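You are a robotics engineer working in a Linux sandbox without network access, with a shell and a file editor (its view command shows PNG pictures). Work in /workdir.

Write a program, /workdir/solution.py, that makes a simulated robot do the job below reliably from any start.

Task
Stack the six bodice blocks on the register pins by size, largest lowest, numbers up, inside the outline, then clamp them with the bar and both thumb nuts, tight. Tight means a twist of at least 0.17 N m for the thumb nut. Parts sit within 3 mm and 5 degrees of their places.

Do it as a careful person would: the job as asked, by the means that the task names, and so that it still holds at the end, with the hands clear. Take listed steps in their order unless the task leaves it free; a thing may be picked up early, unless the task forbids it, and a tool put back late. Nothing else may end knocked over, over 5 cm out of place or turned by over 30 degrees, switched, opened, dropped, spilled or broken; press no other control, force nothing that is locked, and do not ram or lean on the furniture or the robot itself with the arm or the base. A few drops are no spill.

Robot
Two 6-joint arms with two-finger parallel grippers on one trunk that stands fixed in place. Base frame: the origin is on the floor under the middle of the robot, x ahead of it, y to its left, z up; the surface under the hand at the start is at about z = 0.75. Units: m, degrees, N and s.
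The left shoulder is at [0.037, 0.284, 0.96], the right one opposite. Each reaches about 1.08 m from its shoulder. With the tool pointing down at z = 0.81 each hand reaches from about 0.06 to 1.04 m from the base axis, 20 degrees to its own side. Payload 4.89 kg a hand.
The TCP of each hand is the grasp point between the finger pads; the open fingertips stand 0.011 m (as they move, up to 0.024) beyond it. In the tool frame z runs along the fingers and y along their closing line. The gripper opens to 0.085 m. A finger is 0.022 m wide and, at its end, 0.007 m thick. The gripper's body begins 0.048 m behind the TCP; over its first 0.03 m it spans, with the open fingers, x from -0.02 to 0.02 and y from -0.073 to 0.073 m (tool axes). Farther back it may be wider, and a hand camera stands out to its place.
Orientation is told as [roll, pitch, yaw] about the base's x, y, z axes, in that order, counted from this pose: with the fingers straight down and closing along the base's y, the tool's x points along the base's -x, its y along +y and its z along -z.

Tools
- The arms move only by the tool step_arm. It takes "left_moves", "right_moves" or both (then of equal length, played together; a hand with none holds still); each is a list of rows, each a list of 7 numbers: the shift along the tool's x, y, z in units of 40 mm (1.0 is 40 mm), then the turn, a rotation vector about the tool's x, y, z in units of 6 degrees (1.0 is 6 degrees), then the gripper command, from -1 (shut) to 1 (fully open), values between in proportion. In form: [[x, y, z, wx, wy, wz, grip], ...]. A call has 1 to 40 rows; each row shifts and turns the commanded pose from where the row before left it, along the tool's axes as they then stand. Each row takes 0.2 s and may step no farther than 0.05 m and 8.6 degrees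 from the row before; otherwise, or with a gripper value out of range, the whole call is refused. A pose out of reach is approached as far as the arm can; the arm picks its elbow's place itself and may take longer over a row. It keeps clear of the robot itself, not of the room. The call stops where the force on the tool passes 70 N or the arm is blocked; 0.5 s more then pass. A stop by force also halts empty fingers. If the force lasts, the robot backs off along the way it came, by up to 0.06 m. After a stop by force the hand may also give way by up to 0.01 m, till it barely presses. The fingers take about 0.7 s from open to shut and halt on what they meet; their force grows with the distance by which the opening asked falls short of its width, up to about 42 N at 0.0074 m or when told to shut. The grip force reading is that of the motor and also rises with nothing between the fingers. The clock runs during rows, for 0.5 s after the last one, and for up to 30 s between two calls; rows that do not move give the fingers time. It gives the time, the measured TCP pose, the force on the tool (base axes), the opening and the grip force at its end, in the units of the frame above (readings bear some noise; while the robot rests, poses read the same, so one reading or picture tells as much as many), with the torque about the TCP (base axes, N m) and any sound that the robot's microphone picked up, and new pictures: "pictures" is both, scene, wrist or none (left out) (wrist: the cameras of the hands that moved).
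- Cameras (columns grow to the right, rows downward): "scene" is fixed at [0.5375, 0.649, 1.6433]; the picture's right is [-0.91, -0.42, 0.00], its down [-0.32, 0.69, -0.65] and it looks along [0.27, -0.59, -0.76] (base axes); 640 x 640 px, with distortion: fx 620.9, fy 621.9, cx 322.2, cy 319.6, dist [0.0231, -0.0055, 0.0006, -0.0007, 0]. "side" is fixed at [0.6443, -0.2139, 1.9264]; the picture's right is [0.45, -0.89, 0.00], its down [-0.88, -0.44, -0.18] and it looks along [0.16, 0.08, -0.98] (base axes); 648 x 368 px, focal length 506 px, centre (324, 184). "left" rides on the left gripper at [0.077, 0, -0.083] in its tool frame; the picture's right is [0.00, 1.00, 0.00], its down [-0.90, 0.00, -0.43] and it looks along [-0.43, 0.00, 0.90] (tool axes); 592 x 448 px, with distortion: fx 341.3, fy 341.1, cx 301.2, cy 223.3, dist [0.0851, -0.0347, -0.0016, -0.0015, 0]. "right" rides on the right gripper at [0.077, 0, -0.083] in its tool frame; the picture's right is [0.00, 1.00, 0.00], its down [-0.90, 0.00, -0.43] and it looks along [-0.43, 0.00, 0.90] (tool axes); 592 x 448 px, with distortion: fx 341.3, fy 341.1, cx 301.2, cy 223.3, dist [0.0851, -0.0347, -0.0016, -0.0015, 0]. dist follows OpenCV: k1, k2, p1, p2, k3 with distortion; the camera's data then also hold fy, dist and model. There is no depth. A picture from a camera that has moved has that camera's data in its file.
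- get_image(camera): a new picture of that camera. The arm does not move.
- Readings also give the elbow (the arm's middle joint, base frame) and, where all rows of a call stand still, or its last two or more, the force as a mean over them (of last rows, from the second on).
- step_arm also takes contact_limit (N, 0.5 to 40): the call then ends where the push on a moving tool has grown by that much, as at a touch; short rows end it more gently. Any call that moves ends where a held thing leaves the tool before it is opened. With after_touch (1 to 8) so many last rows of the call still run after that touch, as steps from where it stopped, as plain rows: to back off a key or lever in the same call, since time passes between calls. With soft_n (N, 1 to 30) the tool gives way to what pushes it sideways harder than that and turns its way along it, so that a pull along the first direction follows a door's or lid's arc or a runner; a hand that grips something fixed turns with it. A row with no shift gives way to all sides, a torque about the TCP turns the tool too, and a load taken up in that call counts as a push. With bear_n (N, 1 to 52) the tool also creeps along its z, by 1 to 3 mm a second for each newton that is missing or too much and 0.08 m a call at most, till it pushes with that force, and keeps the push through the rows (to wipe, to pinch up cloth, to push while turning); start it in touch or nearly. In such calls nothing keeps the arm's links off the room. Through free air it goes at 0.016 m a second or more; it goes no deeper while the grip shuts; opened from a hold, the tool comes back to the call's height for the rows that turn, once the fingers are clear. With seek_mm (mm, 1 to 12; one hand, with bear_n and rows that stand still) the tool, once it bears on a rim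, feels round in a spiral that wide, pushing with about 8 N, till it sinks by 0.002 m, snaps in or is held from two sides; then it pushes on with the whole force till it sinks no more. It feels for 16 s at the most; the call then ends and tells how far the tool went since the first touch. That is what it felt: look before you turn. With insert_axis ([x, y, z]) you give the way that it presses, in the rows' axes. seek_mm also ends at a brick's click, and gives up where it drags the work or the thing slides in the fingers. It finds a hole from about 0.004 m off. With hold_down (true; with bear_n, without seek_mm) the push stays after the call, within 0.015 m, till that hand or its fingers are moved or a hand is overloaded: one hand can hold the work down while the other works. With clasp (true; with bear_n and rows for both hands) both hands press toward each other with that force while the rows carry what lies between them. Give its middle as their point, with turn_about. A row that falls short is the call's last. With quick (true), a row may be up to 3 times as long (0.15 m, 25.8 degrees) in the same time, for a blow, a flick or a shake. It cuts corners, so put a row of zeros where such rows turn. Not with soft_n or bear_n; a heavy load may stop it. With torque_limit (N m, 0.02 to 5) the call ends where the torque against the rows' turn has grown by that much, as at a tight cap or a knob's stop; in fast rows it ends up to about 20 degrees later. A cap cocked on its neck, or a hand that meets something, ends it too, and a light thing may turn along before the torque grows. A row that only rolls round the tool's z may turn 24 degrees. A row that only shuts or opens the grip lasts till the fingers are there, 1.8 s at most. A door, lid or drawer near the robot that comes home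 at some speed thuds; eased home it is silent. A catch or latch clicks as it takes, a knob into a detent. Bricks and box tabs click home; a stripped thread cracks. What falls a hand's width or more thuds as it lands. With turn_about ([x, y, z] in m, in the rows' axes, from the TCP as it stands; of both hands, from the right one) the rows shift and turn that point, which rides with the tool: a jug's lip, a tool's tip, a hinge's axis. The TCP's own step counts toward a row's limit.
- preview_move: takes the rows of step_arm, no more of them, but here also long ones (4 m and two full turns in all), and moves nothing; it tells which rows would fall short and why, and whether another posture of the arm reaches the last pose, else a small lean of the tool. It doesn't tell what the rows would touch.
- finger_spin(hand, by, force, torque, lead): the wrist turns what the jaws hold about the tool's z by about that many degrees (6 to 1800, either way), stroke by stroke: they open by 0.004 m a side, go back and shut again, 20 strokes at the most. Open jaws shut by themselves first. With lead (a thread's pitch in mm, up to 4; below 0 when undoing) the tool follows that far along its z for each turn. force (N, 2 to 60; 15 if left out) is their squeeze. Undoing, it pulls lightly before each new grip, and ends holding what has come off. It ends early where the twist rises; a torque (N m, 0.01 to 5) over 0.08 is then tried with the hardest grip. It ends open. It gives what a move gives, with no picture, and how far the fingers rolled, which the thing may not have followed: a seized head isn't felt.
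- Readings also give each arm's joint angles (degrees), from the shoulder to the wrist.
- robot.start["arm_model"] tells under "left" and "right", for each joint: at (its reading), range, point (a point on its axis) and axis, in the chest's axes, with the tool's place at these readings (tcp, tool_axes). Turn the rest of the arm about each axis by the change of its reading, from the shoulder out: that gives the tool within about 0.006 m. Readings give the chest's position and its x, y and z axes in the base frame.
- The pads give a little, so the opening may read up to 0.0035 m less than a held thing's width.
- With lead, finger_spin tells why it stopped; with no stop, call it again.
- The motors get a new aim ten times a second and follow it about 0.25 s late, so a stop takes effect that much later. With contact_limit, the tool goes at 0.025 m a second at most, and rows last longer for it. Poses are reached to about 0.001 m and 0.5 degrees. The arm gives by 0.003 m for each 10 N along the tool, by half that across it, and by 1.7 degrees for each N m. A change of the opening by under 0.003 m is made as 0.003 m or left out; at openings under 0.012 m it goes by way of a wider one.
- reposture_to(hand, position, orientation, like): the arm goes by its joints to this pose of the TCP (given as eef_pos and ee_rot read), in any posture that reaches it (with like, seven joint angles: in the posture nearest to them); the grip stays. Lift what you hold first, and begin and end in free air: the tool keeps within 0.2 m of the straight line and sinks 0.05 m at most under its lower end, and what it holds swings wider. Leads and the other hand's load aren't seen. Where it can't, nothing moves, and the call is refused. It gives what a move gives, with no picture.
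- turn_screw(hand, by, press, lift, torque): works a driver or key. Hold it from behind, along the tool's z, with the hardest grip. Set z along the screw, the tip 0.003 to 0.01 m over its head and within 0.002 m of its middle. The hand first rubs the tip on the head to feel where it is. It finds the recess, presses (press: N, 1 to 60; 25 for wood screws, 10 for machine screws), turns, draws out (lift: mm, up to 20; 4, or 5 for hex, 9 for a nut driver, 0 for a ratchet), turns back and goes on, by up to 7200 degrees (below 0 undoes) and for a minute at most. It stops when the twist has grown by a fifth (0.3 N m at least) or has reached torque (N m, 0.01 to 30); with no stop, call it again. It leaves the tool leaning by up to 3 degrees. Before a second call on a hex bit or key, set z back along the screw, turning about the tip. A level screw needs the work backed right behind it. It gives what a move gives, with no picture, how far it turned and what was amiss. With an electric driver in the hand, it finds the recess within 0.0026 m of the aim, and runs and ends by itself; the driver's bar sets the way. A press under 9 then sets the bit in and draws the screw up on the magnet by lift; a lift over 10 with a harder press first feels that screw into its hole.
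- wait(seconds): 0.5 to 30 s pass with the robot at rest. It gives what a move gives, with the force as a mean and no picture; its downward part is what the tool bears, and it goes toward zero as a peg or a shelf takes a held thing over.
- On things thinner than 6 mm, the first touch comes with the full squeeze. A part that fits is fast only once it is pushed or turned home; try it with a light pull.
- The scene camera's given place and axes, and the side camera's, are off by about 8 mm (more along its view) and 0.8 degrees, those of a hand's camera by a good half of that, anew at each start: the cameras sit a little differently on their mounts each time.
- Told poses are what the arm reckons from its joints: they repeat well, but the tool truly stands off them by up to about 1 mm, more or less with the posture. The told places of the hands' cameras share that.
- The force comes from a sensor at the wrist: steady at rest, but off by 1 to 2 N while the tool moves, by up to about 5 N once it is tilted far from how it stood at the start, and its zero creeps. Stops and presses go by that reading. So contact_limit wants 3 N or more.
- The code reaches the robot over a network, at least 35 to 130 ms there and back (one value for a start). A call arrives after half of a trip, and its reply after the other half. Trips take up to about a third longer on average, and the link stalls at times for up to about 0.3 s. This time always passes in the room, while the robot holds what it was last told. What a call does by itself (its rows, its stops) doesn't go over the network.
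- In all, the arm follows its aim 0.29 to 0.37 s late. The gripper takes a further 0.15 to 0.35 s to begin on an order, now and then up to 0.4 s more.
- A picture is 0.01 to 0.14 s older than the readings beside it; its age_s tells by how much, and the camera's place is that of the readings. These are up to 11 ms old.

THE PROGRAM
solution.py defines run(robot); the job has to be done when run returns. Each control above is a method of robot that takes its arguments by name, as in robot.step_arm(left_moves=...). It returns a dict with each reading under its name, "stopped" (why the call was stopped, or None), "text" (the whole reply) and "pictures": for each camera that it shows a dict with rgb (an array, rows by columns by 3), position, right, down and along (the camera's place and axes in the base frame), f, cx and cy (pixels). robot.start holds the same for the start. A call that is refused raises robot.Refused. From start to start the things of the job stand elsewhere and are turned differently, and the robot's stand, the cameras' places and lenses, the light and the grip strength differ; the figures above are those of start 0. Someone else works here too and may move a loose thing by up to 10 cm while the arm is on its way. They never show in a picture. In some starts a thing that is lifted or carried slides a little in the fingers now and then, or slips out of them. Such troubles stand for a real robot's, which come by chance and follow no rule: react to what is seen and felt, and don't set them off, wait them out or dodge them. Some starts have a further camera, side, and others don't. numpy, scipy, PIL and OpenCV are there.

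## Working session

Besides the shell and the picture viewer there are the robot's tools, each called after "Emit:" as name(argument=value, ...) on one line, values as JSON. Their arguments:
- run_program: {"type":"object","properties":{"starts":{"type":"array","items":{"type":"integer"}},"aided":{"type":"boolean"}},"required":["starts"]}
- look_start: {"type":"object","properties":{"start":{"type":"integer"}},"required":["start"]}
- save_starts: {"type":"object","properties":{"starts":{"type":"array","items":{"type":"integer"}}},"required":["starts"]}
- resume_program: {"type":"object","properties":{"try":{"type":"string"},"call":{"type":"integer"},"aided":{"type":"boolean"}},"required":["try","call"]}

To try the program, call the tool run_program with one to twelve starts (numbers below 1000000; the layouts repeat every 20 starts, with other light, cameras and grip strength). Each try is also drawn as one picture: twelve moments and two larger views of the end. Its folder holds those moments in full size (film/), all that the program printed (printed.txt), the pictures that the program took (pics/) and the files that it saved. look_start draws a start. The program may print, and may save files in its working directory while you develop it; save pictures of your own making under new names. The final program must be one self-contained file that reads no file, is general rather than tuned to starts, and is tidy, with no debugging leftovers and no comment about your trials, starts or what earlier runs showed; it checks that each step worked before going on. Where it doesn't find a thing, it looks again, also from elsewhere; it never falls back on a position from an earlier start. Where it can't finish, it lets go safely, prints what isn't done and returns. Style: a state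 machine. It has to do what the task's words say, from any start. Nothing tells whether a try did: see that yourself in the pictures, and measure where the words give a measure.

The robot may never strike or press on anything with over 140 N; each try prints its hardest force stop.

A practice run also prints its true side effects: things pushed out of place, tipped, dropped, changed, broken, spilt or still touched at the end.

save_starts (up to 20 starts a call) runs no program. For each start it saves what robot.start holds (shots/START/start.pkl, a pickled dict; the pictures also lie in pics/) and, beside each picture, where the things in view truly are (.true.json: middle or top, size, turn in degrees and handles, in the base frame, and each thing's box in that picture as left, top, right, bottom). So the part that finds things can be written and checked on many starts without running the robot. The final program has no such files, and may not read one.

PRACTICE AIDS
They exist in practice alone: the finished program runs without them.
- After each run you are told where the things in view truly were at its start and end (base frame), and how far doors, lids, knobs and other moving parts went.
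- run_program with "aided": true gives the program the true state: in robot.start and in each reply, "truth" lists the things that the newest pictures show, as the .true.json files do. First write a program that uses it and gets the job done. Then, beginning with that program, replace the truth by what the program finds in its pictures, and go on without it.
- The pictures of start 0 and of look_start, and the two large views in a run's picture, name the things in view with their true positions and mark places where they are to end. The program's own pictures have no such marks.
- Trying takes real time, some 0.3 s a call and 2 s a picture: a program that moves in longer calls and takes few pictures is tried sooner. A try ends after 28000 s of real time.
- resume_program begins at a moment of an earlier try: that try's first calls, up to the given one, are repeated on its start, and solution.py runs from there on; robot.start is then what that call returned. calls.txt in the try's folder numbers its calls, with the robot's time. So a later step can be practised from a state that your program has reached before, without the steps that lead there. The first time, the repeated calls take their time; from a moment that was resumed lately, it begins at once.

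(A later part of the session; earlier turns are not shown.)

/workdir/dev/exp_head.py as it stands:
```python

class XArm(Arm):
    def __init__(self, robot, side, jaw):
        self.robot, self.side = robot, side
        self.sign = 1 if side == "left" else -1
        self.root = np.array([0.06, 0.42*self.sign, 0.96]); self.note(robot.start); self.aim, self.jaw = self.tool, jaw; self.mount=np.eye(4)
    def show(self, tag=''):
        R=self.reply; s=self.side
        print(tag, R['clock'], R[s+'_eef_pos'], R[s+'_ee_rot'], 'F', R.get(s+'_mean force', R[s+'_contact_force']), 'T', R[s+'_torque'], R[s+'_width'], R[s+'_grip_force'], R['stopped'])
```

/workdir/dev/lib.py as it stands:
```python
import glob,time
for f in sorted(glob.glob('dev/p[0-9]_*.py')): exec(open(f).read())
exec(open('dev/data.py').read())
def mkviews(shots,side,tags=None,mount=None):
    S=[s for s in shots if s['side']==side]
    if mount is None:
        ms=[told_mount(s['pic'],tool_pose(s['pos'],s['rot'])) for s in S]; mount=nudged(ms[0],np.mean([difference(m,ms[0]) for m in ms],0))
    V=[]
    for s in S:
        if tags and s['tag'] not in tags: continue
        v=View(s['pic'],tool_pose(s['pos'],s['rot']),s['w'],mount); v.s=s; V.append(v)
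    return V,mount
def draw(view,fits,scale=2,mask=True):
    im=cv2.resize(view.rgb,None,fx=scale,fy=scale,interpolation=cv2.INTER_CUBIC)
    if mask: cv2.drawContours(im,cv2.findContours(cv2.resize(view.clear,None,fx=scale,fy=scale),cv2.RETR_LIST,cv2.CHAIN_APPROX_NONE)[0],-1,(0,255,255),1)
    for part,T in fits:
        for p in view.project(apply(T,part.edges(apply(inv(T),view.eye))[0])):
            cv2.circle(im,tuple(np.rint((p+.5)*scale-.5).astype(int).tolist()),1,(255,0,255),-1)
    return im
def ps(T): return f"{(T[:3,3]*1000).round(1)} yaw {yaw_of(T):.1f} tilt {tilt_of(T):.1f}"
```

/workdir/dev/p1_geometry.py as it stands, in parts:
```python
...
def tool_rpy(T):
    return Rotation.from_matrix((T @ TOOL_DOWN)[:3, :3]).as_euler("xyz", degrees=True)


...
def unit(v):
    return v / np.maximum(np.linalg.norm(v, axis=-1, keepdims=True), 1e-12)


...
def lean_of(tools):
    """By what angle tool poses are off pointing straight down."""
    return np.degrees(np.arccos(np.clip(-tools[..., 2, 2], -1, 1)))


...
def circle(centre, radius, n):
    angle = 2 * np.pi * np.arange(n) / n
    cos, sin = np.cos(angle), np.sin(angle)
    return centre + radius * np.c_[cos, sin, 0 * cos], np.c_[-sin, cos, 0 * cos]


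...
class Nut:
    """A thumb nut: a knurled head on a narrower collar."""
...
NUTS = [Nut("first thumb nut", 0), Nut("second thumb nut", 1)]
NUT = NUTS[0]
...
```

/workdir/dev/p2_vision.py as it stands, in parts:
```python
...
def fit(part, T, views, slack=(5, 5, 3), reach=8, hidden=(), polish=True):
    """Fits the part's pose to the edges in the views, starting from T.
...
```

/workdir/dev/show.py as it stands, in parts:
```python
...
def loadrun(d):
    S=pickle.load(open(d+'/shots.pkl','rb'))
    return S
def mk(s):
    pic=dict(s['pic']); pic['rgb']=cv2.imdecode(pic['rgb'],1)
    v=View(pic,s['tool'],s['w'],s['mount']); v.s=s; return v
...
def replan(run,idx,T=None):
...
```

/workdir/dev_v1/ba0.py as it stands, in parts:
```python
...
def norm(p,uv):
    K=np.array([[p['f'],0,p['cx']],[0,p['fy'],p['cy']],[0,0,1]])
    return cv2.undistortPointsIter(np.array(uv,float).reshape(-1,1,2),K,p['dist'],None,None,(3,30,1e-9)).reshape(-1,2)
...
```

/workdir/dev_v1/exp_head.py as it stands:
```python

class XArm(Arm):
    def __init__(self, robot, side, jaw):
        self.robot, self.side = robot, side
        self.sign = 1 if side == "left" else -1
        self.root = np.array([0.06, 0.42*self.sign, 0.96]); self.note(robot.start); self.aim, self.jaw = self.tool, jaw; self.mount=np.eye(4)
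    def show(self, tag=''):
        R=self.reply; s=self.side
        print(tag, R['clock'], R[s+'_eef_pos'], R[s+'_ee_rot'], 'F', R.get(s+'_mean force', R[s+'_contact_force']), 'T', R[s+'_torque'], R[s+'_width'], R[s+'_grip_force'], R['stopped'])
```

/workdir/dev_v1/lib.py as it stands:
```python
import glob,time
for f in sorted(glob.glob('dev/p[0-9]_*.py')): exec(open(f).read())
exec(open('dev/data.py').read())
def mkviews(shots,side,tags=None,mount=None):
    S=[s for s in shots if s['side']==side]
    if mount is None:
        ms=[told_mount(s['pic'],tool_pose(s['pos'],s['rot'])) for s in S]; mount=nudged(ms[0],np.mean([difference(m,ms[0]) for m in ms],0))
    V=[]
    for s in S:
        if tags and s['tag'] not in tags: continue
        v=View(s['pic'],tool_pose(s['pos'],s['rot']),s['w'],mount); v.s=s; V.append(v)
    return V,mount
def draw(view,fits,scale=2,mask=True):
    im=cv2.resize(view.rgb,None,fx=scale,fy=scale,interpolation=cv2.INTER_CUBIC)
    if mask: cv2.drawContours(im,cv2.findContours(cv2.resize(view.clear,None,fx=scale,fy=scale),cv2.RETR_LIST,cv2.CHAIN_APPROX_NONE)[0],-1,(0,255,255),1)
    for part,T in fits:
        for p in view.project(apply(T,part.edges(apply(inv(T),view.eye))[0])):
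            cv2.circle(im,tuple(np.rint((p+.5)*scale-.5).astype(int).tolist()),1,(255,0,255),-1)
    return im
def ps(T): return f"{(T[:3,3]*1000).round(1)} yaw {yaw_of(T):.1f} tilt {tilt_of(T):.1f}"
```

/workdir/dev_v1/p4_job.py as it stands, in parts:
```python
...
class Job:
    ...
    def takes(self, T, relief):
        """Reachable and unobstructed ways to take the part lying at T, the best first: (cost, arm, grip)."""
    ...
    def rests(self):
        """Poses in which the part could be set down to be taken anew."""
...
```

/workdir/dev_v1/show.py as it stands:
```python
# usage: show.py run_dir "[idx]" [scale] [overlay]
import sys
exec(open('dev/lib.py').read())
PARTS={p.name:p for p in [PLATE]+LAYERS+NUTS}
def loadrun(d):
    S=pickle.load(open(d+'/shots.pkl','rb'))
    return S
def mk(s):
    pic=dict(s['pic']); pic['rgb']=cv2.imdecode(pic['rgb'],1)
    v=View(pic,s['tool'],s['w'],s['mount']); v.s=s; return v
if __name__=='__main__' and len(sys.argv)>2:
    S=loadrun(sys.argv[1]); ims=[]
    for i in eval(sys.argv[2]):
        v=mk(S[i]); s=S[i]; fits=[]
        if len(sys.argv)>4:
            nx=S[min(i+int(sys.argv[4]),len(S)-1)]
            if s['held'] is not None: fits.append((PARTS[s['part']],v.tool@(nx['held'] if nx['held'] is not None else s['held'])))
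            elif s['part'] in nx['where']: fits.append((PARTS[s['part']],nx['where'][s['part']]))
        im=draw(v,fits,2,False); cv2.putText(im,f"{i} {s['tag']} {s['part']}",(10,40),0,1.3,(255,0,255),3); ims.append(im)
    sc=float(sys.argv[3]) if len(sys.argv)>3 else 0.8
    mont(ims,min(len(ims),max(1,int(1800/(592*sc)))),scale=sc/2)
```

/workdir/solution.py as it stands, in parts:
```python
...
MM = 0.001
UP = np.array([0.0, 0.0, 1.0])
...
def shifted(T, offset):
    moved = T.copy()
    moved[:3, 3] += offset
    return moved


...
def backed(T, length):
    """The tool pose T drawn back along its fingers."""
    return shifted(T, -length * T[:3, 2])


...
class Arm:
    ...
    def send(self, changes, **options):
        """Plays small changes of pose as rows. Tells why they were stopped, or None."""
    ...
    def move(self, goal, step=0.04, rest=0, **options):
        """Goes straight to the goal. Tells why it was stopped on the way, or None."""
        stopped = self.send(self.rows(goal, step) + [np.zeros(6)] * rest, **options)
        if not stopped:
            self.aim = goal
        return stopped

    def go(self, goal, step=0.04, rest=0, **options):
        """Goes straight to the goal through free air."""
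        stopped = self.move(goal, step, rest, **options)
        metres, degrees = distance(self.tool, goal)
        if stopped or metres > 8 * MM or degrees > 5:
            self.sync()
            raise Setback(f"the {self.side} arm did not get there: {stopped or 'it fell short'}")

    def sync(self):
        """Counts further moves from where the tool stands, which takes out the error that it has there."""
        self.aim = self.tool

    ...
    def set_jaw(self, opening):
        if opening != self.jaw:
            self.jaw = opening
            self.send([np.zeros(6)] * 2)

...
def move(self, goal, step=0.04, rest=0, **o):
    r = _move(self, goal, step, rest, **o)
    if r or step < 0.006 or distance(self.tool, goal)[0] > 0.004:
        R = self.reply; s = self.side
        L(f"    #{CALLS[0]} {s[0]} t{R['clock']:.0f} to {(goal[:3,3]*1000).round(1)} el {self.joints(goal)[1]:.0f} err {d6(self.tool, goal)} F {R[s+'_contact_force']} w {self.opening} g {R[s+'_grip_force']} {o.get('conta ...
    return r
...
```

```bash
cd /workdir && grep -n "thumb nut" runs/019_start118/log.txt | head -5; awk '/FIND first thumb nut/{f=1} f' runs/019_start118/log.txt | head -70 | cut -c1-230
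```

```text
154:FIND first thumb nut #230 t488
155:    fit_nut first thumb nut [96, 97, 98, 99] sup 0.84 h 0.93 w 0.79 vis 1.00 [622.2 -94.5 764.5] yaw -149.9 tilt 2.4 d [0. 0. 0. 0. 0. 0.]
157:PICK first thumb nut #236 t510
158:    fit first thumb nut [100, 101] sup 0.85 h 0.87 w 0.84 vis 1.00 [622.9 -94.8 765.2] yaw -150.9 tilt 2.3 d [ 0.7 -0.2  0.7 -0.3  0.1 -1. ]
160:ALIGN first thumb nut #247 t535
FIND first thumb nut #230 t488
    fit_nut first thumb nut [96, 97, 98, 99] sup 0.84 h 0.93 w 0.79 vis 1.00 [622.2 -94.5 764.5] yaw -149.9 tilt 2.4 d [0. 0. 0. 0. 0. 0.]
    plan left rpy [  1.  -2. -15.] grip [  0.   0. 135.] [ 0.   0.  12.9] joints [-33.  75.  18.] rest False cpu 1.8
PICK first thumb nut #236 t510
    fit first thumb nut [100, 101] sup 0.85 h 0.87 w 0.84 vis 1.00 [622.9 -94.8 765.2] yaw -150.9 tilt 2.3 d [ 0.7 -0.2  0.7 -0.3  0.1 -1. ]
    #244 l t530 to [622.4 -94.8 778.1] el 75 err [ 0.4 -0.8  0.  -0.2 -0.1 -0.2] F [0.1, -0.2, 0.9] w 0.0381 g 0.1 5 
ALIGN first thumb nut #247 t535
    best_fit first thumb nut [103] sup 0.93 h 0.99 w 0.93 vis 0.62 [797.9 211.8 872. ] yaw -150.5 tilt 2.1 d [-0.6 -0.3  0.2 -0.2  2.1 -0. ]
    fit register plate [102, 103] sup 0.82 h 0.59 w 0.77 vis 0.85 [787.6 149.3 765.5] yaw -90.1 tilt 0.0 d [ 0.2 -0.1 -0.7  0.   0.   0.1]
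    best_fit first thumb nut [104] sup 0.98 h 0.98 w 0.98 vis 0.62 [761.4 149.  840. ] yaw -150.1 tilt 0.4 d [-0.1  0.   0.1 -0.2  0.5 -0. ]
    fit register plate [102, 103, 104] sup 0.84 h 0.61 w 0.78 vis 0.85 [787.6 149.3 765.6] yaw -90.1 tilt 0.0 d [0.  0.  0.1 0.  0.  0. ]
INSERT first thumb nut #251 t543
    #252 l t544 to [761.2 148.8 850.1] el 76 err [-0.2 -0.1  0.3  0.2  0.1 -0. ] F [0.1, -0.6, 0.7] w 0.0236 g 41.8  
    #253 l t547 to [761.2 148.8 841.1] el 77 err [-0.9 -0.2  2.8  0.1  0.3 -0. ] F [-5.9, -0.7, 7.9] w 0.0236 g 41.5 10 
    #254 l t548 to [761.2 148.8 852.1] el 76 err [ 0.6  0.8 -0.2  0.2  0.1 -0. ] F [-0.3, -0.8, 0.1] w 0.0236 g 42.4  
ALIGN first thumb nut #254 t548
    best_fit first thumb nut [106] sup 0.93 h 1.00 w 0.93 vis 0.62 [798.4 212.  872.4] yaw -150.1 tilt 2.9 d [-0.1  0.1  0.1  0.1 -0.  -0. ]
    fit register plate [105, 106] sup 0.82 h 0.58 w 0.77 vis 0.85 [787.5 149.3 765.4] yaw -90.2 tilt 0.0 d [-0.1 -0.  -0.2  0.   0.  -0.1]
    best_fit first thumb nut [107] sup 0.96 h 0.99 w 0.96 vis 0.62 [761.1 150.  839. ] yaw -150.4 tilt 0.7 d [-0.  -0.  -0.  -0.5  0.4  0. ]
    fit register plate [105, 106, 107] sup 0.82 h 0.59 w 0.79 vis 0.85 [787.6 149.3 765.6] yaw -90.1 tilt 0.0 d [0.  0.1 0.3 0.  0.  0.1]
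INSERT first thumb nut #260 t558
    #261 l t559 to [761.1 148.7 850.1] el 77 err [-1.   0.1  0.1 -0.2 -0.2  0.2] F [0.0, -0.6, 0.6] w 0.0236 g 41.8  
    #262 l t560 to [761.1 148.7 849.1] el 77 err [-0.  -0.3 -0.  -0.2 -0.2  0.2] F [-0.1, -0.4, 0.2] w 0.0236 g 42.4  
    #263 l t562 to [761.1 148.7 841.1] el 77 err [-0.4 -0.3  6.2 -0.2 -0.2  0.2] F [-0.3, -0.5, 1.7] w 0.0236 g 42.3 10 row 9 (left hand): the force on the tool changed by as much as w
    #264 l t563 to [761.1 148.7 852.1] el 77 err [ 0.8  0.1 -0.5  0.1  0.3 -0.3] F [0.2, -0.7, 0.4] w 0.0236 g 42.0  
ALIGN first thumb nut #264 t563
SET_DOWN first thumb nut #264 t563
    #269 l t578 to [ 774.9 -135.7  773.5] el 23 err [-0.1 -0.4 13.7  0.2  0.2 -0.3] F [-0.1, 0.0, 1.7] w 0.0236 g 41.3 4 row 15 (left hand): the force on the tool changed by as much as 
    #271 l t581 to [ 775.5 -135.6  802.2] el 20 err [ 0.   0.3  0.5 -0.1 -0.   0. ] F [0.0, -0.3, 1.0] w 0.0384 g 0.1  
FIND first thumb nut #273 t584
    fit_nut first thumb nut [108, 109, 110, 111] sup 0.88 h 0.95 w 0.84 vis 1.00 [ 774.5 -136.1  773.2] yaw 29.9 tilt 1.1 d [0. 0. 0. 0. 0. 0.]
    plan right rpy [ 1. -8. 15.] grip [  0.  -8. -15.] [-2.2  0.6 12.7] joints [11. 81.  4.] rest False cpu 1.9
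PICK first thumb nut #279 t608
    fit first thumb nut [112, 113] sup 0.88 h 0.97 w 0.86 vis 1.00 [ 774.4 -136.   773.1] yaw 30.5 tilt 0.6 d [-0.1  0.1 -0.1 -0.2  0.6  0.6]
    #285 r t624 to [ 772.1 -136.8  785.8] el 80 err [-0.  -0.1 -0.3  0.1  0.1 -0.1] F [0.5, 0.6, 0.1] w 0.0381 g 0.0 5 
ALIGN first thumb nut #288 t628
    best_fit first thumb nut [115] sup 0.94 h 0.97 w 0.94 vis 0.63 [716.1 194.8 874. ] yaw 45.2 tilt 8.7 d [-0.9 -0.6  1.3 -0.7  1.   0. ]
    fit register plate [114, 115] sup 0.84 h 0.65 w 0.75 vis 0.74 [786.6 149.3 766. ] yaw -90.1 tilt 0.0 d [-1.   0.   0.4  0.  -0.  -0. ]
    best_fit first thumb nut [116] sup 0.92 h 0.99 w 0.92 vis 0.63 [759.7 149.3 840. ] yaw 44.9 tilt 0.4 d [-0.4 -0.2  0.4 -0.3 -0.4  0. ]
    fit register plate [114, 115, 116] sup 0.82 h 0.60 w 0.72 vis 0.74 [786.5 149.4 765.5] yaw -90.1 tilt 0.0 d [-0.   0.  -0.5  0.   0.   0. ]
INSERT first thumb nut #292 t636
    #293 r t637 to [758.8 148.8 848.2] el 42 err [ 0.2  0.1  0.4  0.1 -0.4  0. ] F [0.2, 0.8, -0.6] w 0.0236 g 41.9  
    #294 r t640 to [758.8 148.8 839.2] el 42 err [ 0.   0.3  7.   0.  -0.3  0. ] F [0.6, 1.0, 0.6] w 0.0236 g 42.2 10 row 10 (right hand): the force on the tool changed by as much as
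    #295 r t641 to [758.8 148.8 850.2] el 41 err [-0.1 -0.2 -0.1  0.2  0.1 -0. ] F [-0.2, 0.6, -0.3] w 0.0236 g 42.2  
ALIGN first thumb nut #295 t641
    best_fit first thumb nut [118] sup 0.95 h 0.98 w 0.95 vis 0.61 [715.6 195.7 873.7] yaw 45.0 tilt 8.9 d [ 0.   0.  -0.1  0.2  0.7 -0.1]
    fit register plate [117, 118] sup 0.78 h 0.63 w 0.76 vis 0.73 [786.9 149.5 764.8] yaw -89.8 tilt 0.0 d [ 0.3  0.1 -0.7 -0.  -0.   0.3]
    best_fit first thumb nut [119] sup 0.93 h 0.99 w 0.93 vis 0.63 [759.4 149.2 838.8] yaw 45.3 tilt 0.4 d [-0.  -0.   0.1 -0.3 -0.7  0. ]
    fit register plate [117, 118, 119] sup 0.79 h 0.62 w 0.75 vis 0.73 [786.8 149.4 764.9] yaw -90.0 tilt 0.0 d [-0.  -0.1  0.1 -0.  -0.  -0.2]
INSERT first thumb nut #301 t650
    #302 r t652 to [759.1 148.7 847.6] el 42 err [ 0.7  0.4 -0.1  0.2 -0.5 -0.2] F [0.3, 0.5, -0.3] w 0.0236 g 41.4  
    #303 r t653 to [759.1 148.7 846.6] el 42 err [-0.4  0.1 -0.4  0.2 -0.5 -0.2] F [0.0, 0.9, -0.2] w 0.0236 g 41.7  
    #304 r t655 to [759.1 148.7 838.6] el 42 err [-0.3 -0.   7.6  0.2 -0.5 -0.2] F [0.0, 0.7, 1.0] w 0.0236 g 42.0 10 row 8 (right hand): the force on the tool changed by as much as 
    #305 r t656 to [759.1 148.7 849.6] el 41 err [-0.3 -0.  -0.4 -0.1  0.1 -0.2] F [0.7, 0.7, -1.3] w 0.0236 g 41.4  
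ALIGN first thumb nut #305 t656
SET_DOWN first thumb nut #305 t656
    #310 r t668 to [ 774.7 -136.   771.7] el 80 err [-0.   0.4 13.5  0.1  0.1 -0. ] F [1.0, 0.6, 0.6] w 0.0236 g 42.1 4 row 16 (right hand): the force on the tool changed by as much as
    #312 r t671 to [ 772.5 -135.2  800. ] el 79 err [-0.1 -0.1  0.4  0.   0.   0. ] F [0.5, 0.3, 0.0] w 0.0384 g 0.1  
FIND first thumb nut #314 t674
    fit_nut first thumb nut [120, 121, 122, 123] sup 0.87 h 0.95 w 0.82 vis 1.00 [ 777.4 -136.2  773.3] yaw -89.9 tilt 1.8 d [0. 0. 0. 0. 0. 0.]
    plan right rpy [ 1. -9. 15.] grip [  0.  -7. 105.] [ 0.6 -2.2 12.7] joints [11. 81.  4.] rest False cpu 1.8
PICK first thumb nut #319 t691
    fit first thumb nut [124, 125] sup 0.86 h 0.99 w 0.84 vis 1.00 [ 777.6 -136.   772.7] yaw -89.1 tilt 0.9 d [ 0.2  0.2 -0.6 -0.4  0.9  0.8]
    #325 r t707 to [ 775.3 -136.8  785.3] el 80 err [-0.1 -0.  -0.6 -0.1 -0.4  0.1] F [0.7, 0.0, 0.0] w 0.0381 g 0.0 5 
ALIGN first thumb nut #328 t712
    best_fit first thumb nut [127] sup 0.95 h 0.97 w 0.95 vis 0.63 [715.8 198.2 872.3] yaw -74.9 tilt 9.3 d [-1.  -0.5  1.5 -0.7  1.4 -0. ]
    fit register plate [126, 127] sup 0.79 h 0.64 w 0.75 vis 0.74 [786.8 149.7 764.7] yaw -89.8 tilt 0.0 d [-0.1  0.3 -0.3  0.   0.   0.2]
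    best_fit first thumb nut [128] sup 0.93 h 0.98 w 0.93 vis 0.63 [757.8 149.2 838.2] yaw -74.8 tilt 0.9 d [-0.4 -0.3  0.5 -0.3 -0.4  0. ]
    fit register plate [126, 127, 128] sup 0.80 h 0.64 w 0.75 vis 0.74 [786.7 149.5 765. ] yaw -90.0 tilt 0.0 d [-0.1 -0.2  0.3 -0.  -0.  -0.2]
INSERT first thumb nut #332 t720
```

```bash
cd /workdir && cat dev/p[123]_*.py dev/exp_head.py > solution.py && cat >> solution.py <<'EOF'

def run(robot):
    a = XArm(robot, "right", 0.0); a.show('start')
    down = (-UP) @ a.tool[:3, :3]
    a.move(shifted(a.aim, -8*MM*UP), step=1*MM, contact_limit=5); a.show('touch')
    a.send([np.zeros(6)]*3, bear_n=10, seek_mm=3, insert_axis=down.tolist()); a.show('seek'); print(a.reply['text'][:900])
    a.sync()
    a.send([np.zeros(6)]*3); a.show('after')
    a.set_jaw(0.038); a.show('open')
    a.go(backed(a.aim, 0.03), step=0.005); a.show('up')
EOF
sed -n '290,297p' runs/019_start118/calls.txt | cut -c1-200
```

```text
290 632.6 s step_arm
291 633.7 s step_arm
292 636.2 s step_arm
293 637.4 s step_arm
294 640.1 s step_arm
295 641.0 s step_arm
296 642.4 s step_arm
297 643.3 s step_arm
```

Emit:
resume_program(try="runs/019_start118", call=293)

```text
start 118: the program ran to its end; ended at 652 s after 5 calls; force stops 0; side effects: none; picture: runs/020_start118/film.png
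truly, at the start (base frame, m): register plate middle [0.79, 0.14, 0.785], turned -90.0 degrees; bodice block middle [0.797, 0.367, 0.77], turned -96.0 degrees; bodice block middle [0.779, 0.0, 0.77], turned -92.0 degrees; bodice block middle [0.791, 0.279, 0.77], turned -92.0 degrees; bodice block middle [0.777, -0.184, 0.77], turned -91.0 degrees; bodice block middle [0.799, 0.463, 0.77], turned -91.0 degrees; bodice block middle [0.776, -0.088, 0.77], turned -87.0 degrees; clamp bar middle [0.688, 0.334, 0.771], turned -3.0 degrees; thumb nut middle [0.641, 0.174, 0.757], turned -34.0 degrees; thumb nut middle [0.623, -0.094, 0.757], turned 66.0 degrees; top rail middle [0.688, -0.375, 0.772], turned -90.0 degrees; bar parts board middle [0.765, 0.37, 0.758], turned -93.0 degrees; binding reel middle [0.791, -0.292, 0.786], turned 0.0 degrees; binding reel middle [0.791, -0.346, 0.786], turned 0.0 degrees; binding reel middle [0.791, -0.4, 0.786], turned 0.0 degrees; reel parts board middle [0.748, -0.4, 0.758], turned -90.0 degrees
truly, at the end (base frame, m): register plate middle [0.79, 0.14, 0.785], turned -90.0 degrees; bodice block middle [0.798, 0.14, 0.769], turned -90.0 degrees; bodice block middle [0.797, 0.141, 0.775], turned -89.0 degrees; bodice block middle [0.796, 0.141, 0.781], turned -90.0 degrees; bodice block middle [0.796, 0.142, 0.787], turned -90.0 degrees; bodice block middle [0.796, 0.143, 0.793], turned -90.0 degrees; bodice block middle [0.795, 0.144, 0.799], turned -90.0 degrees; clamp bar middle [0.787, 0.149, 0.806], turned -90.0 degrees; thumb nut middle [0.641, 0.174, 0.757], turned -34.0 degrees; thumb nut middle [0.76, 0.15, 0.823], turned -71.0 degrees; bar parts board middle [0.765, 0.37, 0.758], turned -93.0 degrees; nut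 parts board middle [0.748, -0.092, 0.758], turned -90.0 degrees; back pattern piece middle [1.069, -0.08, 0.751], its own corners [[0.916, -0.026, 0.75], [0.982, -0.207, 0.75], [1.285, -0.038, 0.753], [1.285, -0.013, 0.753]], 100% lying open; grading ruler middle [1.122, 0.021, 0.751], turned -98.0 degrees; binding reel middle [0.791, -0.292, 0.786], turned 0.0 degrees
start 637.4 [0.7588, 0.1489, 0.8483] [0.6, -8.9, 29.7] F [0.2, 0.8, -0.6] T [-0.09, 0.04, -0.03] 0.0236 41.5 None
touch 639.4 [0.7588, 0.1488, 0.8462] [0.6, -8.9, 29.7] F [0.2, 0.7, 0.7] T [-0.08, 0.05, -0.03] 0.0236 41.5 stopped in row 7 (right hand): the force on the tool changed by as much as was asked; the commanded pose now lies on the row's line, as far along as the tool got
seek 647.5 [0.7567, 0.1479, 0.8418] [0.0, -8.7, 29.8] F [-0.23, -0.98, 7.05] T [0.02, 0.03, -0.02] 0.0236 41.7 stopped in row 3 (right hand): it sank and bears again, or is held from two sides; the commanded pose is now the measured one
clock: 647.5
left_eef_pos: [0.4797, 0.5006, 1.0598]
left_ee_rot: [-0.1, -0.2, 0.0]
left_contact_force: [0.0, -0.2, 1.1]
left_mean force: [0.02, -0.13, 0.94]
left_torque: [0.09, 0.0, 0.03]
left_width: 0.0384
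left_grip_force: 0.0
left_joint angles: [-29.3, -10.8, 0.0, 112.0, 101.3, 89.8, -29.3]
left_elbow: [-0.0061, 0.3748, 1.3771]
right_eef_pos: [0.7567, 0.1479, 0.8418]
right_ee_rot: [0.0, -8.7, 29.8]
right_contact_force: [0.5, 0.0, 0.7]
right_mean force: [-0.23, -0.98, 7.05]
right_torque: [0.02, 0.03, -0.02]
right_width: 0.0236
right_grip_force: 41.7
right_joint angles: [30.7, 61.5, 0.0, 42.7, 112.9, 90.1, 0.8]
right_elbow: [0.378, -0.2229, 1.162]
right joints allow a turn about the tool's z of: [170.0, -170.0]
the right tool went since the first touch: [-0.0022, -0.001, -0.0044]
chest position: [0.0002, 0.0003, 0.96]
chest axes: [[1.0, 0.0, 0.0001], [0.0, 1.0, 0.0], [-0.0001, 0.0, 1.0]]
after 648.8 [0.7567, 0.1479, 0.8418] [0.0, -8.6, 29.8] F [0.58, -0.15, 0.1] T [0.01, 0.03, 0.0] 0.0236 42.2 None
open 650.3 [0.7567, 0.1479, 0.8418] [0.0, -8.6, 29.8] F [0.51, -0.19, -0.27] T [0.03, 0.08, -0.01] 0.0384 0.1 None
up 652.2 [0.7532, 0.1458, 0.8713] [0.0, -8.6, 29.8] F [0.6, 0.3, -0.3] T [-0.02, 0.1, -0.02] 0.0384 0.1 None
```

```bash
cd /workdir && cat > dev/t14.py <<'EOF'
import sys; sys.argv=sys.argv[:1]; exec(open('dev/show.py').read())
cases=[]
for run in sorted(glob.glob('runs/01[69]_*')):
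    try: S=loadrun(run)
    except Exception: continue
    for i in range(1,len(S)-1):
        s=S[i]
        if s['tag']=='align' and S[i-1]['tag']=='pick' and 'nut' in s['part'] and s['held'] is not None:
            cases.append((run,i,mk(S[i+1]),s['held']))
print(len(cases))
for rad,head in ((11.2,9.5),(11.4,9.5),(11.6,9.5),(11.8,9.5)):
    Nut.radius=rad*MM; Nut.head=head*MM; out=[]
    for run,i,v,held in cases:
        T=v.tool@held
        f=fit(NUT,T,[v],(3,3,8)); f=fit(NUT,f.pose,[v],(3,3,8)); f=fit(NUT,f.pose,[v],(3,3,8))
        ray=unit(T[:3,3]-v.eye); d=(f.pose-T)[:3,3]
        out.append((d@ray/MM,np.linalg.norm(d-ray*(d@ray))/MM,f.support))
    out=np.array(out); print(rad,'along',out[:,0].round(1),'\n   across',out[:,1].round(1),'sup',out[:,2].mean().round(3))
print([(r[5:],i,v.s['side'][0]) for r,i,v,h in cases])
EOF
python3 dev/t14.py
```

```text
33
11.2 along [-1.5 -2.3  0.3 -1.4 -1.1 -1.6  1.4 -1.7 -1.7 -6.6 -0.7 -0.2 -1.2 -2.4 -1.2 -1.1 -1.7 -1.5 -2.2 -2.3 -0.6 -0.7 -1.5 -1.5  4.2 -0.1 -1.9 -2.2 -2.8 -1.3 -2.4
 -1.8 -1.6] 
   across [0.2 0.1 0.9 0.2 0.1 0.5 1.3 0.4 0.2 0.5 0.3 0.7 0.5 0.3 0.7 0.6 0.3 0.7 0.4 0.6 0.7 0.6 0.8 0.7 1.4 0.5 0.1 0.1 0.5 0.3 0.6 0.6 0.8] sup 0.825
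11.4 along [ 0.1 -2.2  0.9  0.2  0.5  0.   1.7 -0.2 -0.2 -5.2 -1.3  0.4 -0.2 -2.8 -0.4  0.6 -0.1  0.3 -0.4 -0.8  0.8  0.9  0.  -0.1  3.9  1.5 -0.5 -0.8 -1.4 -1.1 -0.8
 -0.2 -0. ] 
   across [0.2 0.1 1.  0.2 0.1 0.5 1.3 0.4 0.2 0.5 0.3 0.7 0.5 0.3 0.7 0.6 0.3 0.7 0.4 0.6 0.7 0.6 0.8 0.7 1.4 0.5 0.1 0.1 0.5 0.3 0.6 0.6 0.8] sup 0.824
11.6 along [ 1.7 -2.1  1.1  1.7  2.1  1.7  1.8  1.3  1.1 -4.  -1.1  1.1 -0.5 -1.6  0.2  2.3  1.4  1.8  1.3  0.5  2.2  2.6  1.4  1.4  3.4  3.2  1.   0.6  0.2 -0.4  1.
  1.3  1.5] 
   across [0.2 0.1 1.  0.2 0.1 0.5 1.2 0.4 0.2 0.4 0.2 0.7 0.5 0.3 0.7 0.6 0.3 0.7 0.5 0.6 0.7 0.7 0.8 0.6 1.4 0.6 0.1 0.1 0.5 0.3 0.6 0.6 0.9] sup 0.814
11.8 along [ 3.2 -2.3  1.   3.4  3.6  3.2  1.8  2.8  2.5 -2.5 -0.9  1.8  0.3 -1.   0.4  4.   2.7  3.3  3.   1.9  3.7  4.1  2.8  2.8  3.5  4.7  2.3  2.   1.6 -0.1  2.7
  2.8  2.8] 
   across [0.3 0.1 1.1 0.2 0.1 0.5 1.2 0.4 0.3 0.4 0.2 0.6 0.5 0.2 0.7 0.6 0.4 0.6 0.5 0.6 0.7 0.7 0.8 0.6 1.4 0.5 0.1 0.1 0.5 0.4 0.6 0.5 0.9] sup 0.797
[('019_start101', 104, 'l'), ('019_start101', 124, 'l'), ('019_start103', 102, 'l'), ('019_start103', 119, 'l'), ('019_start103', 131, 'l'), ('019_start103', 143, 'l'), ('019_start106', 120, 'r'), ('019_start106', 137, 'l'), ('019_start106', 149, 'l'), ('019_start114', 119, 'l'), ('019_start114', 130, 'l'), ('019_start114', 143, 'l'), ('019_start114', 151, 'l'), ('019_start114', 166, 'l'), ('019_start116', 104, 'l'), ('019_start116', 116, 'l'), ('019_start116', 133, 'l'), ('019_start116', 145, 'l'), ('019_start116', 157, 'l'), ('019_start116', 169, 'l'), ('019_start117', 117, 'l'), ('019_start117', 134, 'l'), ('019_start117', 146, 'l'), ('019_start117', 158, 'l'), ('019_start117', 170, 'l'), ('019_start118', 102, 'l'), ('019_start118', 114, 'r'), ('019_start118', 126, 'r'), ('019_start118',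 138, 'r'), ('019_start119', 102, 'l'), ('019_start119', 114, 'r'), ('019_start119', 131, 'l'), ('019_start119', 143, 'r')]
```

```bash
cd /workdir && grep -n "" runs/019_start101/log.txt | awk -F: '$1>150' | cut -c1-200 | grep -v "fit register" | sed -n '1,75p'
```

```text
151:CHECK clamp bar #224 t471
153:    best_fit clamp bar [96, 97] sup 0.57 h 0.70 w 0.52 vis 1.00 [827.5 201.4 809.1] yaw -98.1 tilt 1.3 d [-0.   0.5 -0.8  1.2 -0.6 -0. ]
154:FIND first thumb nut #227 t478
155:    fit_nut first thumb nut [98, 99, 100, 101] sup 0.84 h 0.81 w 0.80 vis 1.00 [707.4  94.8 773.6] yaw -29.8 tilt 1.9 d [0. 0. 0. 0. 0. 0.]
156:    plan left rpy [  2.  -1. -15.] grip [ 0.  0. 15.] [ 0.   0.  12.9] joints [-17.  83.   2.] rest False cpu 1.7
157:PICK first thumb nut #231 t494
158:    fit first thumb nut [102, 103] sup 0.89 h 0.94 w 0.87 vis 1.00 [707.1  94.6 773.8] yaw -30.6 tilt 1.6 d [-0.3 -0.2  0.2 -0.4  0.  -0.8]
159:    #237 l t509 to [706.9  94.4 786.6] el 83 err [ 0.3 -0.1  0.1  0.   0.1  0.3] F [0.2, -0.7, -0.3] w 0.038 g 0.2 5 
160:ALIGN first thumb nut #240 t513
161:    best_fit first thumb nut [105] sup 0.94 h 0.99 w 0.94 vis 0.61 [829.9 271.5 873.6] yaw -23.2 tilt 1.6 d [-0.5  0.2  1.  -1.2  1.1 -0. ]
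163:    best_fit first thumb nut [106] sup 0.96 h 0.98 w 0.96 vis 0.61 [801.2 205.2 839.9] yaw -23.2 tilt 0.8 d [-0.1 -0.   0.1 -0.1  0.7 -0. ]
165:INSERT first thumb nut #244 t521
166:    #245 l t522 to [801.8 204.1 849.6] el 70 err [-0.5 -0.   0.2 -0.1 -0.1 -0. ] F [0.4, -0.3, -0.4] w 0.0239 g 39.1  
167:    #246 l t523 to [801.8 204.1 848.6] el 70 err [ 0.2 -0.6  0.1 -0.1 -0.1 -0. ] F [0.6, -0.5, -0.5] w 0.0239 g 38.9  
168:    #247 l t525 to [801.8 204.1 840.6] el 71 err [ 0.2 -0.6  6.9 -0.1 -0.1 -0. ] F [0.1, -0.7, 0.6] w 0.0236 g 38.0 10 row 9 (left hand): the force on the tool changed by as much as w
169:    #248 l t526 to [801.8 204.1 851.6] el 70 err [ 0.2  0.8 -0.1 -0.1 -0.1 -0. ] F [-0.2, -0.3, -0.6] w 0.0236 g 38.9  
170:ALIGN first thumb nut #248 t526
171:    best_fit first thumb nut [108] sup 0.96 h 0.99 w 0.96 vis 0.60 [830.3 271.3 873.7] yaw -23.1 tilt 2.4 d [-0.1 -0.   0.5  0.7  1.  -0.1]
173:    best_fit first thumb nut [109] sup 0.95 h 0.98 w 0.95 vis 0.62 [801. 206. 841.] yaw -23.1 tilt 0.5 d [ 0.1 -0.  -0.2 -0.1  0.6  0. ]
175:INSERT first thumb nut #254 t535
176:    #255 l t536 to [801.1 204.6 850.3] el 72 err [ 0.4 -0.4 -0.7  0.1 -0.3  0.1] F [-0.2, -0.4, -0.7] w 0.0236 g 39.0  
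177:    #256 l t538 to [801.1 204.6 849.3] el 72 err [-0.5  0.3 -1.   0.1 -0.3  0.1] F [0.0, -0.2, -1.1] w 0.0236 g 38.9  
178:    #257 l t541 to [801.1 204.6 841.3] el 73 err [-1.2 -0.3  2.1 -0.2  0.1 -0. ] F [-2.7, -2.4, 0.5] w 0.0236 g 38.8 10 row 9 (left hand): the force on the tool changed by as much as w
179:    #259 l t544 to [799.  204.2 858.4] el 72 err [ 1.3  0.2 -0.6  0.   0.   0. ] F [0.2, 0.1, -0.4] w 0.0376 g 0.1  
180:CHECK first thumb nut #261 t546
182:    best_fit first thumb nut [110, 111, 112, 113] sup 0.71 h 0.86 w 0.63 vis 1.00 [800.8 204.8 830.8] yaw -98.1 tilt 2.6 d [-0.2 -0.1  6.7  2.6 -0.2  0. ]
183:TIGHTEN first thumb nut #266 t563
184:    #270 l t573 to [800.8 204.8 845.4] el 69 err [ 0.6  0.4  0.3  0.1 -0.1  0. ] F [0.1, -0.1, -0.3] w 0.0376 g 0.0 5 
185:    spin 1000 0.12 t 634.8 [0.8006, 0.2046, 0.8444] [0.8, 0.0, -106.2] 1000.0 7 None 
186:    spin 1000 0.12 t 695.8 [0.8016, 0.205, 0.8421] [0.3, 0.1, -156.4] 950.0 6 None 
187:    spin 1000 0.12 t 728.8 [0.8009, 0.2047, 0.8422] [-0.1, -0.4, -4.9] 203.0 4 the twist at the wrist rose to the torque asked for 
188:    spin 900 0.29 t 741.2 [0.8009, 0.2046, 0.8422] [-0.1, -0.5, -26.1] 9.0 2 the twist at the wrist rose to the torque asked for 
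190:    best_fit first thumb nut [114, 115, 116, 117] sup 0.71 h 0.90 w 0.65 vis 1.00 [800.8 204.6 824.5] yaw -98.1 tilt 2.4 d [-0.3 -0.1  0.5  2.3 -0.5  0. ]
191:FIND second thumb nut #281 t761
192:    fit_nut first thumb nut [118, 119, 120, 121] sup 0.65 h 0.54 w 0.57 vis 1.00 [671.8 -25.3 761.2] yaw 34.7 tilt 91.5 d [0. 0. 0. 0. 0. 0.]
193:    plan left rpy [ -2.  46. 175.] grip [  0. -45.   0.] [-14.6   0.    9.8] joints [ -33.  100. -160.] rest False cpu 2.2
194:PICK second thumb nut #285 t778
195:    fit second thumb nut [122, 123] sup 0.75 h 0.91 w 0.71 vis 1.00 [671.5 -25.2 762.3] yaw 66.9 tilt 90.4 d [-0.3  0.1  1.1  0.1  1.   1.2]
196:    #291 l t794 to [661.6 -25.  776.7] el 99 err [ 0.1  0.1  0.6 -0.1 -0.2 -0.3] F [0.0, -1.5, -2.3] w 0.0384 g 0.1 5 
197:ALIGN second thumb nut #294 t799
198:    best_fit second thumb nut [125] sup 0.75 h 0.85 w 0.75 vis 0.66 [872.6 265.2 870. ] yaw -8.2 tilt 44.0 d [-1.2  0.2  1.4 -0.7 -0.6  0.9]
200:    best_fit second thumb nut [126] sup 0.78 h 0.90 w 0.78 vis 0.67 [855.  197.  840.9] yaw -8.1 tilt 0.4 d [-0.2  0.1  0.1  0.2 -0.4 -0. ]
202:INSERT second thumb nut #298 t811
203:    #299 l t812 to [841.5 198.5 847.5] el 93 err [-0.1  0.9 -0.   0.2 -0.3  0. ] F [0.5, -1.7, -2.0] w 0.0236 g 38.8  
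204:    #300 l t814 to [841.5 198.5 846.5] el 93 err [-0.4 -0.8 -0.5  0.2 -0.3  0. ] F [0.5, -1.6, -2.4] w 0.0236 g 39.2  
205:    #301 l t816 to [841.5 198.5 838.5] el 93 err [-0.2 -0.8  6.   0.2 -0.3  0. ] F [0.7, -2.3, -1.3] w 0.0236 g 38.5 10 row 9 (left hand): the force on the tool changed by as much as w
206:    #302 l t817 to [841.5 198.5 849.5] el 93 err [-0.2  0.9  0.3 -0.1  0.1  0.1] F [0.5, -1.7, -2.3] w 0.0236 g 38.9  
207:ALIGN second thumb nut #302 t817
208:    best_fit second thumb nut [128] sup 0.73 h 0.80 w 0.73 vis 0.67 [874.3 265.2 868. ] yaw -9.0 tilt 44.5 d [-0.   0.1  0.   0.5  0.6 -0.6]
210:    best_fit second thumb nut [129] sup 0.78 h 0.85 w 0.78 vis 0.68 [854.  197.9 839.1] yaw -8.1 tilt 0.4 d [-0.  -0.1  0.  -0.3 -0.2  0. ]
212:INSERT second thumb nut #308 t829
213:    #309 l t830 to [841.4 198.7 847. ] el 94 err [-0.2 -0.6  0.5 -0.  -0.3 -0.1] F [0.2, -1.7, -2.2] w 0.0236 g 38.4  
214:    #310 l t831 to [841.4 198.7 846. ] el 94 err [ 0.3  0.2  0.5 -0.  -0.2 -0.1] F [0.1, -1.4, -1.6] w 0.0236 g 38.9  
215:    #311 l t834 to [841.4 198.7 838. ] el 94 err [-0.3  0.6  6.4 -0.  -0.7 -0.1] F [0.6, -2.0, -1.2] w 0.0236 g 38.6 10 row 9 (left hand): the force on the tool changed by as much as w
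216:    #312 l t835 to [841.4 198.7 849. ] el 94 err [-0.2 -0.8 -0.5 -0.   0.2 -0. ] F [0.7, -1.5, -2.8] w 0.0236 g 39.3  
217:ALIGN second thumb nut #312 t835
218:SET_DOWN second thumb nut #312 t835
219:    #315 l t838 to [814.7   5.3 885. ] el 79 err [ 0.5 -1.3  0.1  0.2  0.4  0.2] F [0.7, -1.5, -2.1] w 0.0 g 31.4  row 5 (left hand): the held thing left the tool; the commanded p
220:  !! Setback('the left arm did not get there: stopped in row 5 (left hand): the held thing left the tool; the commanded pose is now the measured one')
221:RECOVER second thumb nut #315 t838
222:FIND second thumb nut #315 t838
223:    fit_nut first thumb nut [130, 131, 132, 133] sup 0.72 h 0.42 w 0.58 vis 1.00 [790.2  20.2 759.8] yaw 180.0 tilt 177.4 d [0. 0. 0. 0. 0. 0.]
224:  !! Setback('there is no way to take the second thumb nut')
225:RECOVER second thumb nut #320 t857
226:FIND second thumb nut #320 t857
227:    fit_nut first thumb nut [134, 135, 136, 137] sup 0.73 h 0.50 w 0.65 vis 1.00 [790.   20.2 759.7] yaw 180.0 tilt 178.3 d [0. 0. 0. 0. 0. 0.]
228:  !! Setback('there is no way to take the second thumb nut')
229:RECOVER second thumb nut #324 t881
230:FIND second thumb nut #324 t881
231:    fit_nut first thumb nut [138, 139, 140, 141] sup 0.75 h 0.51 w 0.71 vis 1.00 [790.   20.3 759.9] yaw 180.0 tilt 178.1 d [0. 0. 0. 0. 0. 0.]
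232:  !! Setback('there is no way to take the second thumb nut')
233:RECOVER second thumb nut #328 t904
234:FIND second thumb nut #328 t904
235:    fit_nut first thumb nut [142, 143, 144, 145] sup 0.75 h 0.48 w 0.70 vis 1.00 [790.1  20.2 759.7] yaw 180.0 tilt 178.1 d [0. 0. 0. 0. 0. 0.]
236:  !! Setback('there is no way to take the second thumb nut')
```

```bash
cd /workdir && python3 dev/show.py runs/019_start101 "[130,131,132,133]" 1.4 && cat > dev/t15.py <<'EOF'
import sys; sys.argv=sys.argv[:1]; exec(open('dev/show.py').read())
sc,P,p,V,relief=replan('runs/019_start101',[130,131,132,133])
T=sc.where[NUTS[1]]
h=relief.height[120:280,120:280]
im=np.clip((h-0.745)/0.03*255,0,255).astype(np.uint8); im=cv2.resize(im,None,fx=4,fy=4,interpolation=0)[::-1]
cv2.circle(im:=im.copy(),(320,320),46,255,1)
cv2.imwrite('v/b.png',im)
print(len(list(P.takes(T,relief))))
for c,g in list(P.takes(T,relief))[:10]: print(c,tool_rpy(T@g.tool).round(), lean_of(g.tool))
print(len(P.rests()))
EOF
python3 dev/t15.py
```

```text
runs/019_start101 second thumb nut True [790.2  20.2 759.9] yaw 180.0 tilt 177.4 1.4s
  plan 4.5s None
679
49.28307616106814 [  3.   0. -75.] 180.0
49.28307616106814 [  3.   1. -90.] 180.0
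49.28307616106814 [   2.    1. -105.] 180.0
49.28307616106814 [   2.    2. -120.] 180.0
49.28307616106814 [   1.    2. -135.] 180.0
49.28307616106814 [   1.    3. -150.] 180.0
49.31350001804019 [ -3.  -0. 105.] 180.0
49.43154421761286 [-3. -1. 90.] 180.0
49.53947056448705 [-2. -1. 75.] 180.0
49.572463344453546 [-1.  5. 30.] 172.49999999999997
96
```

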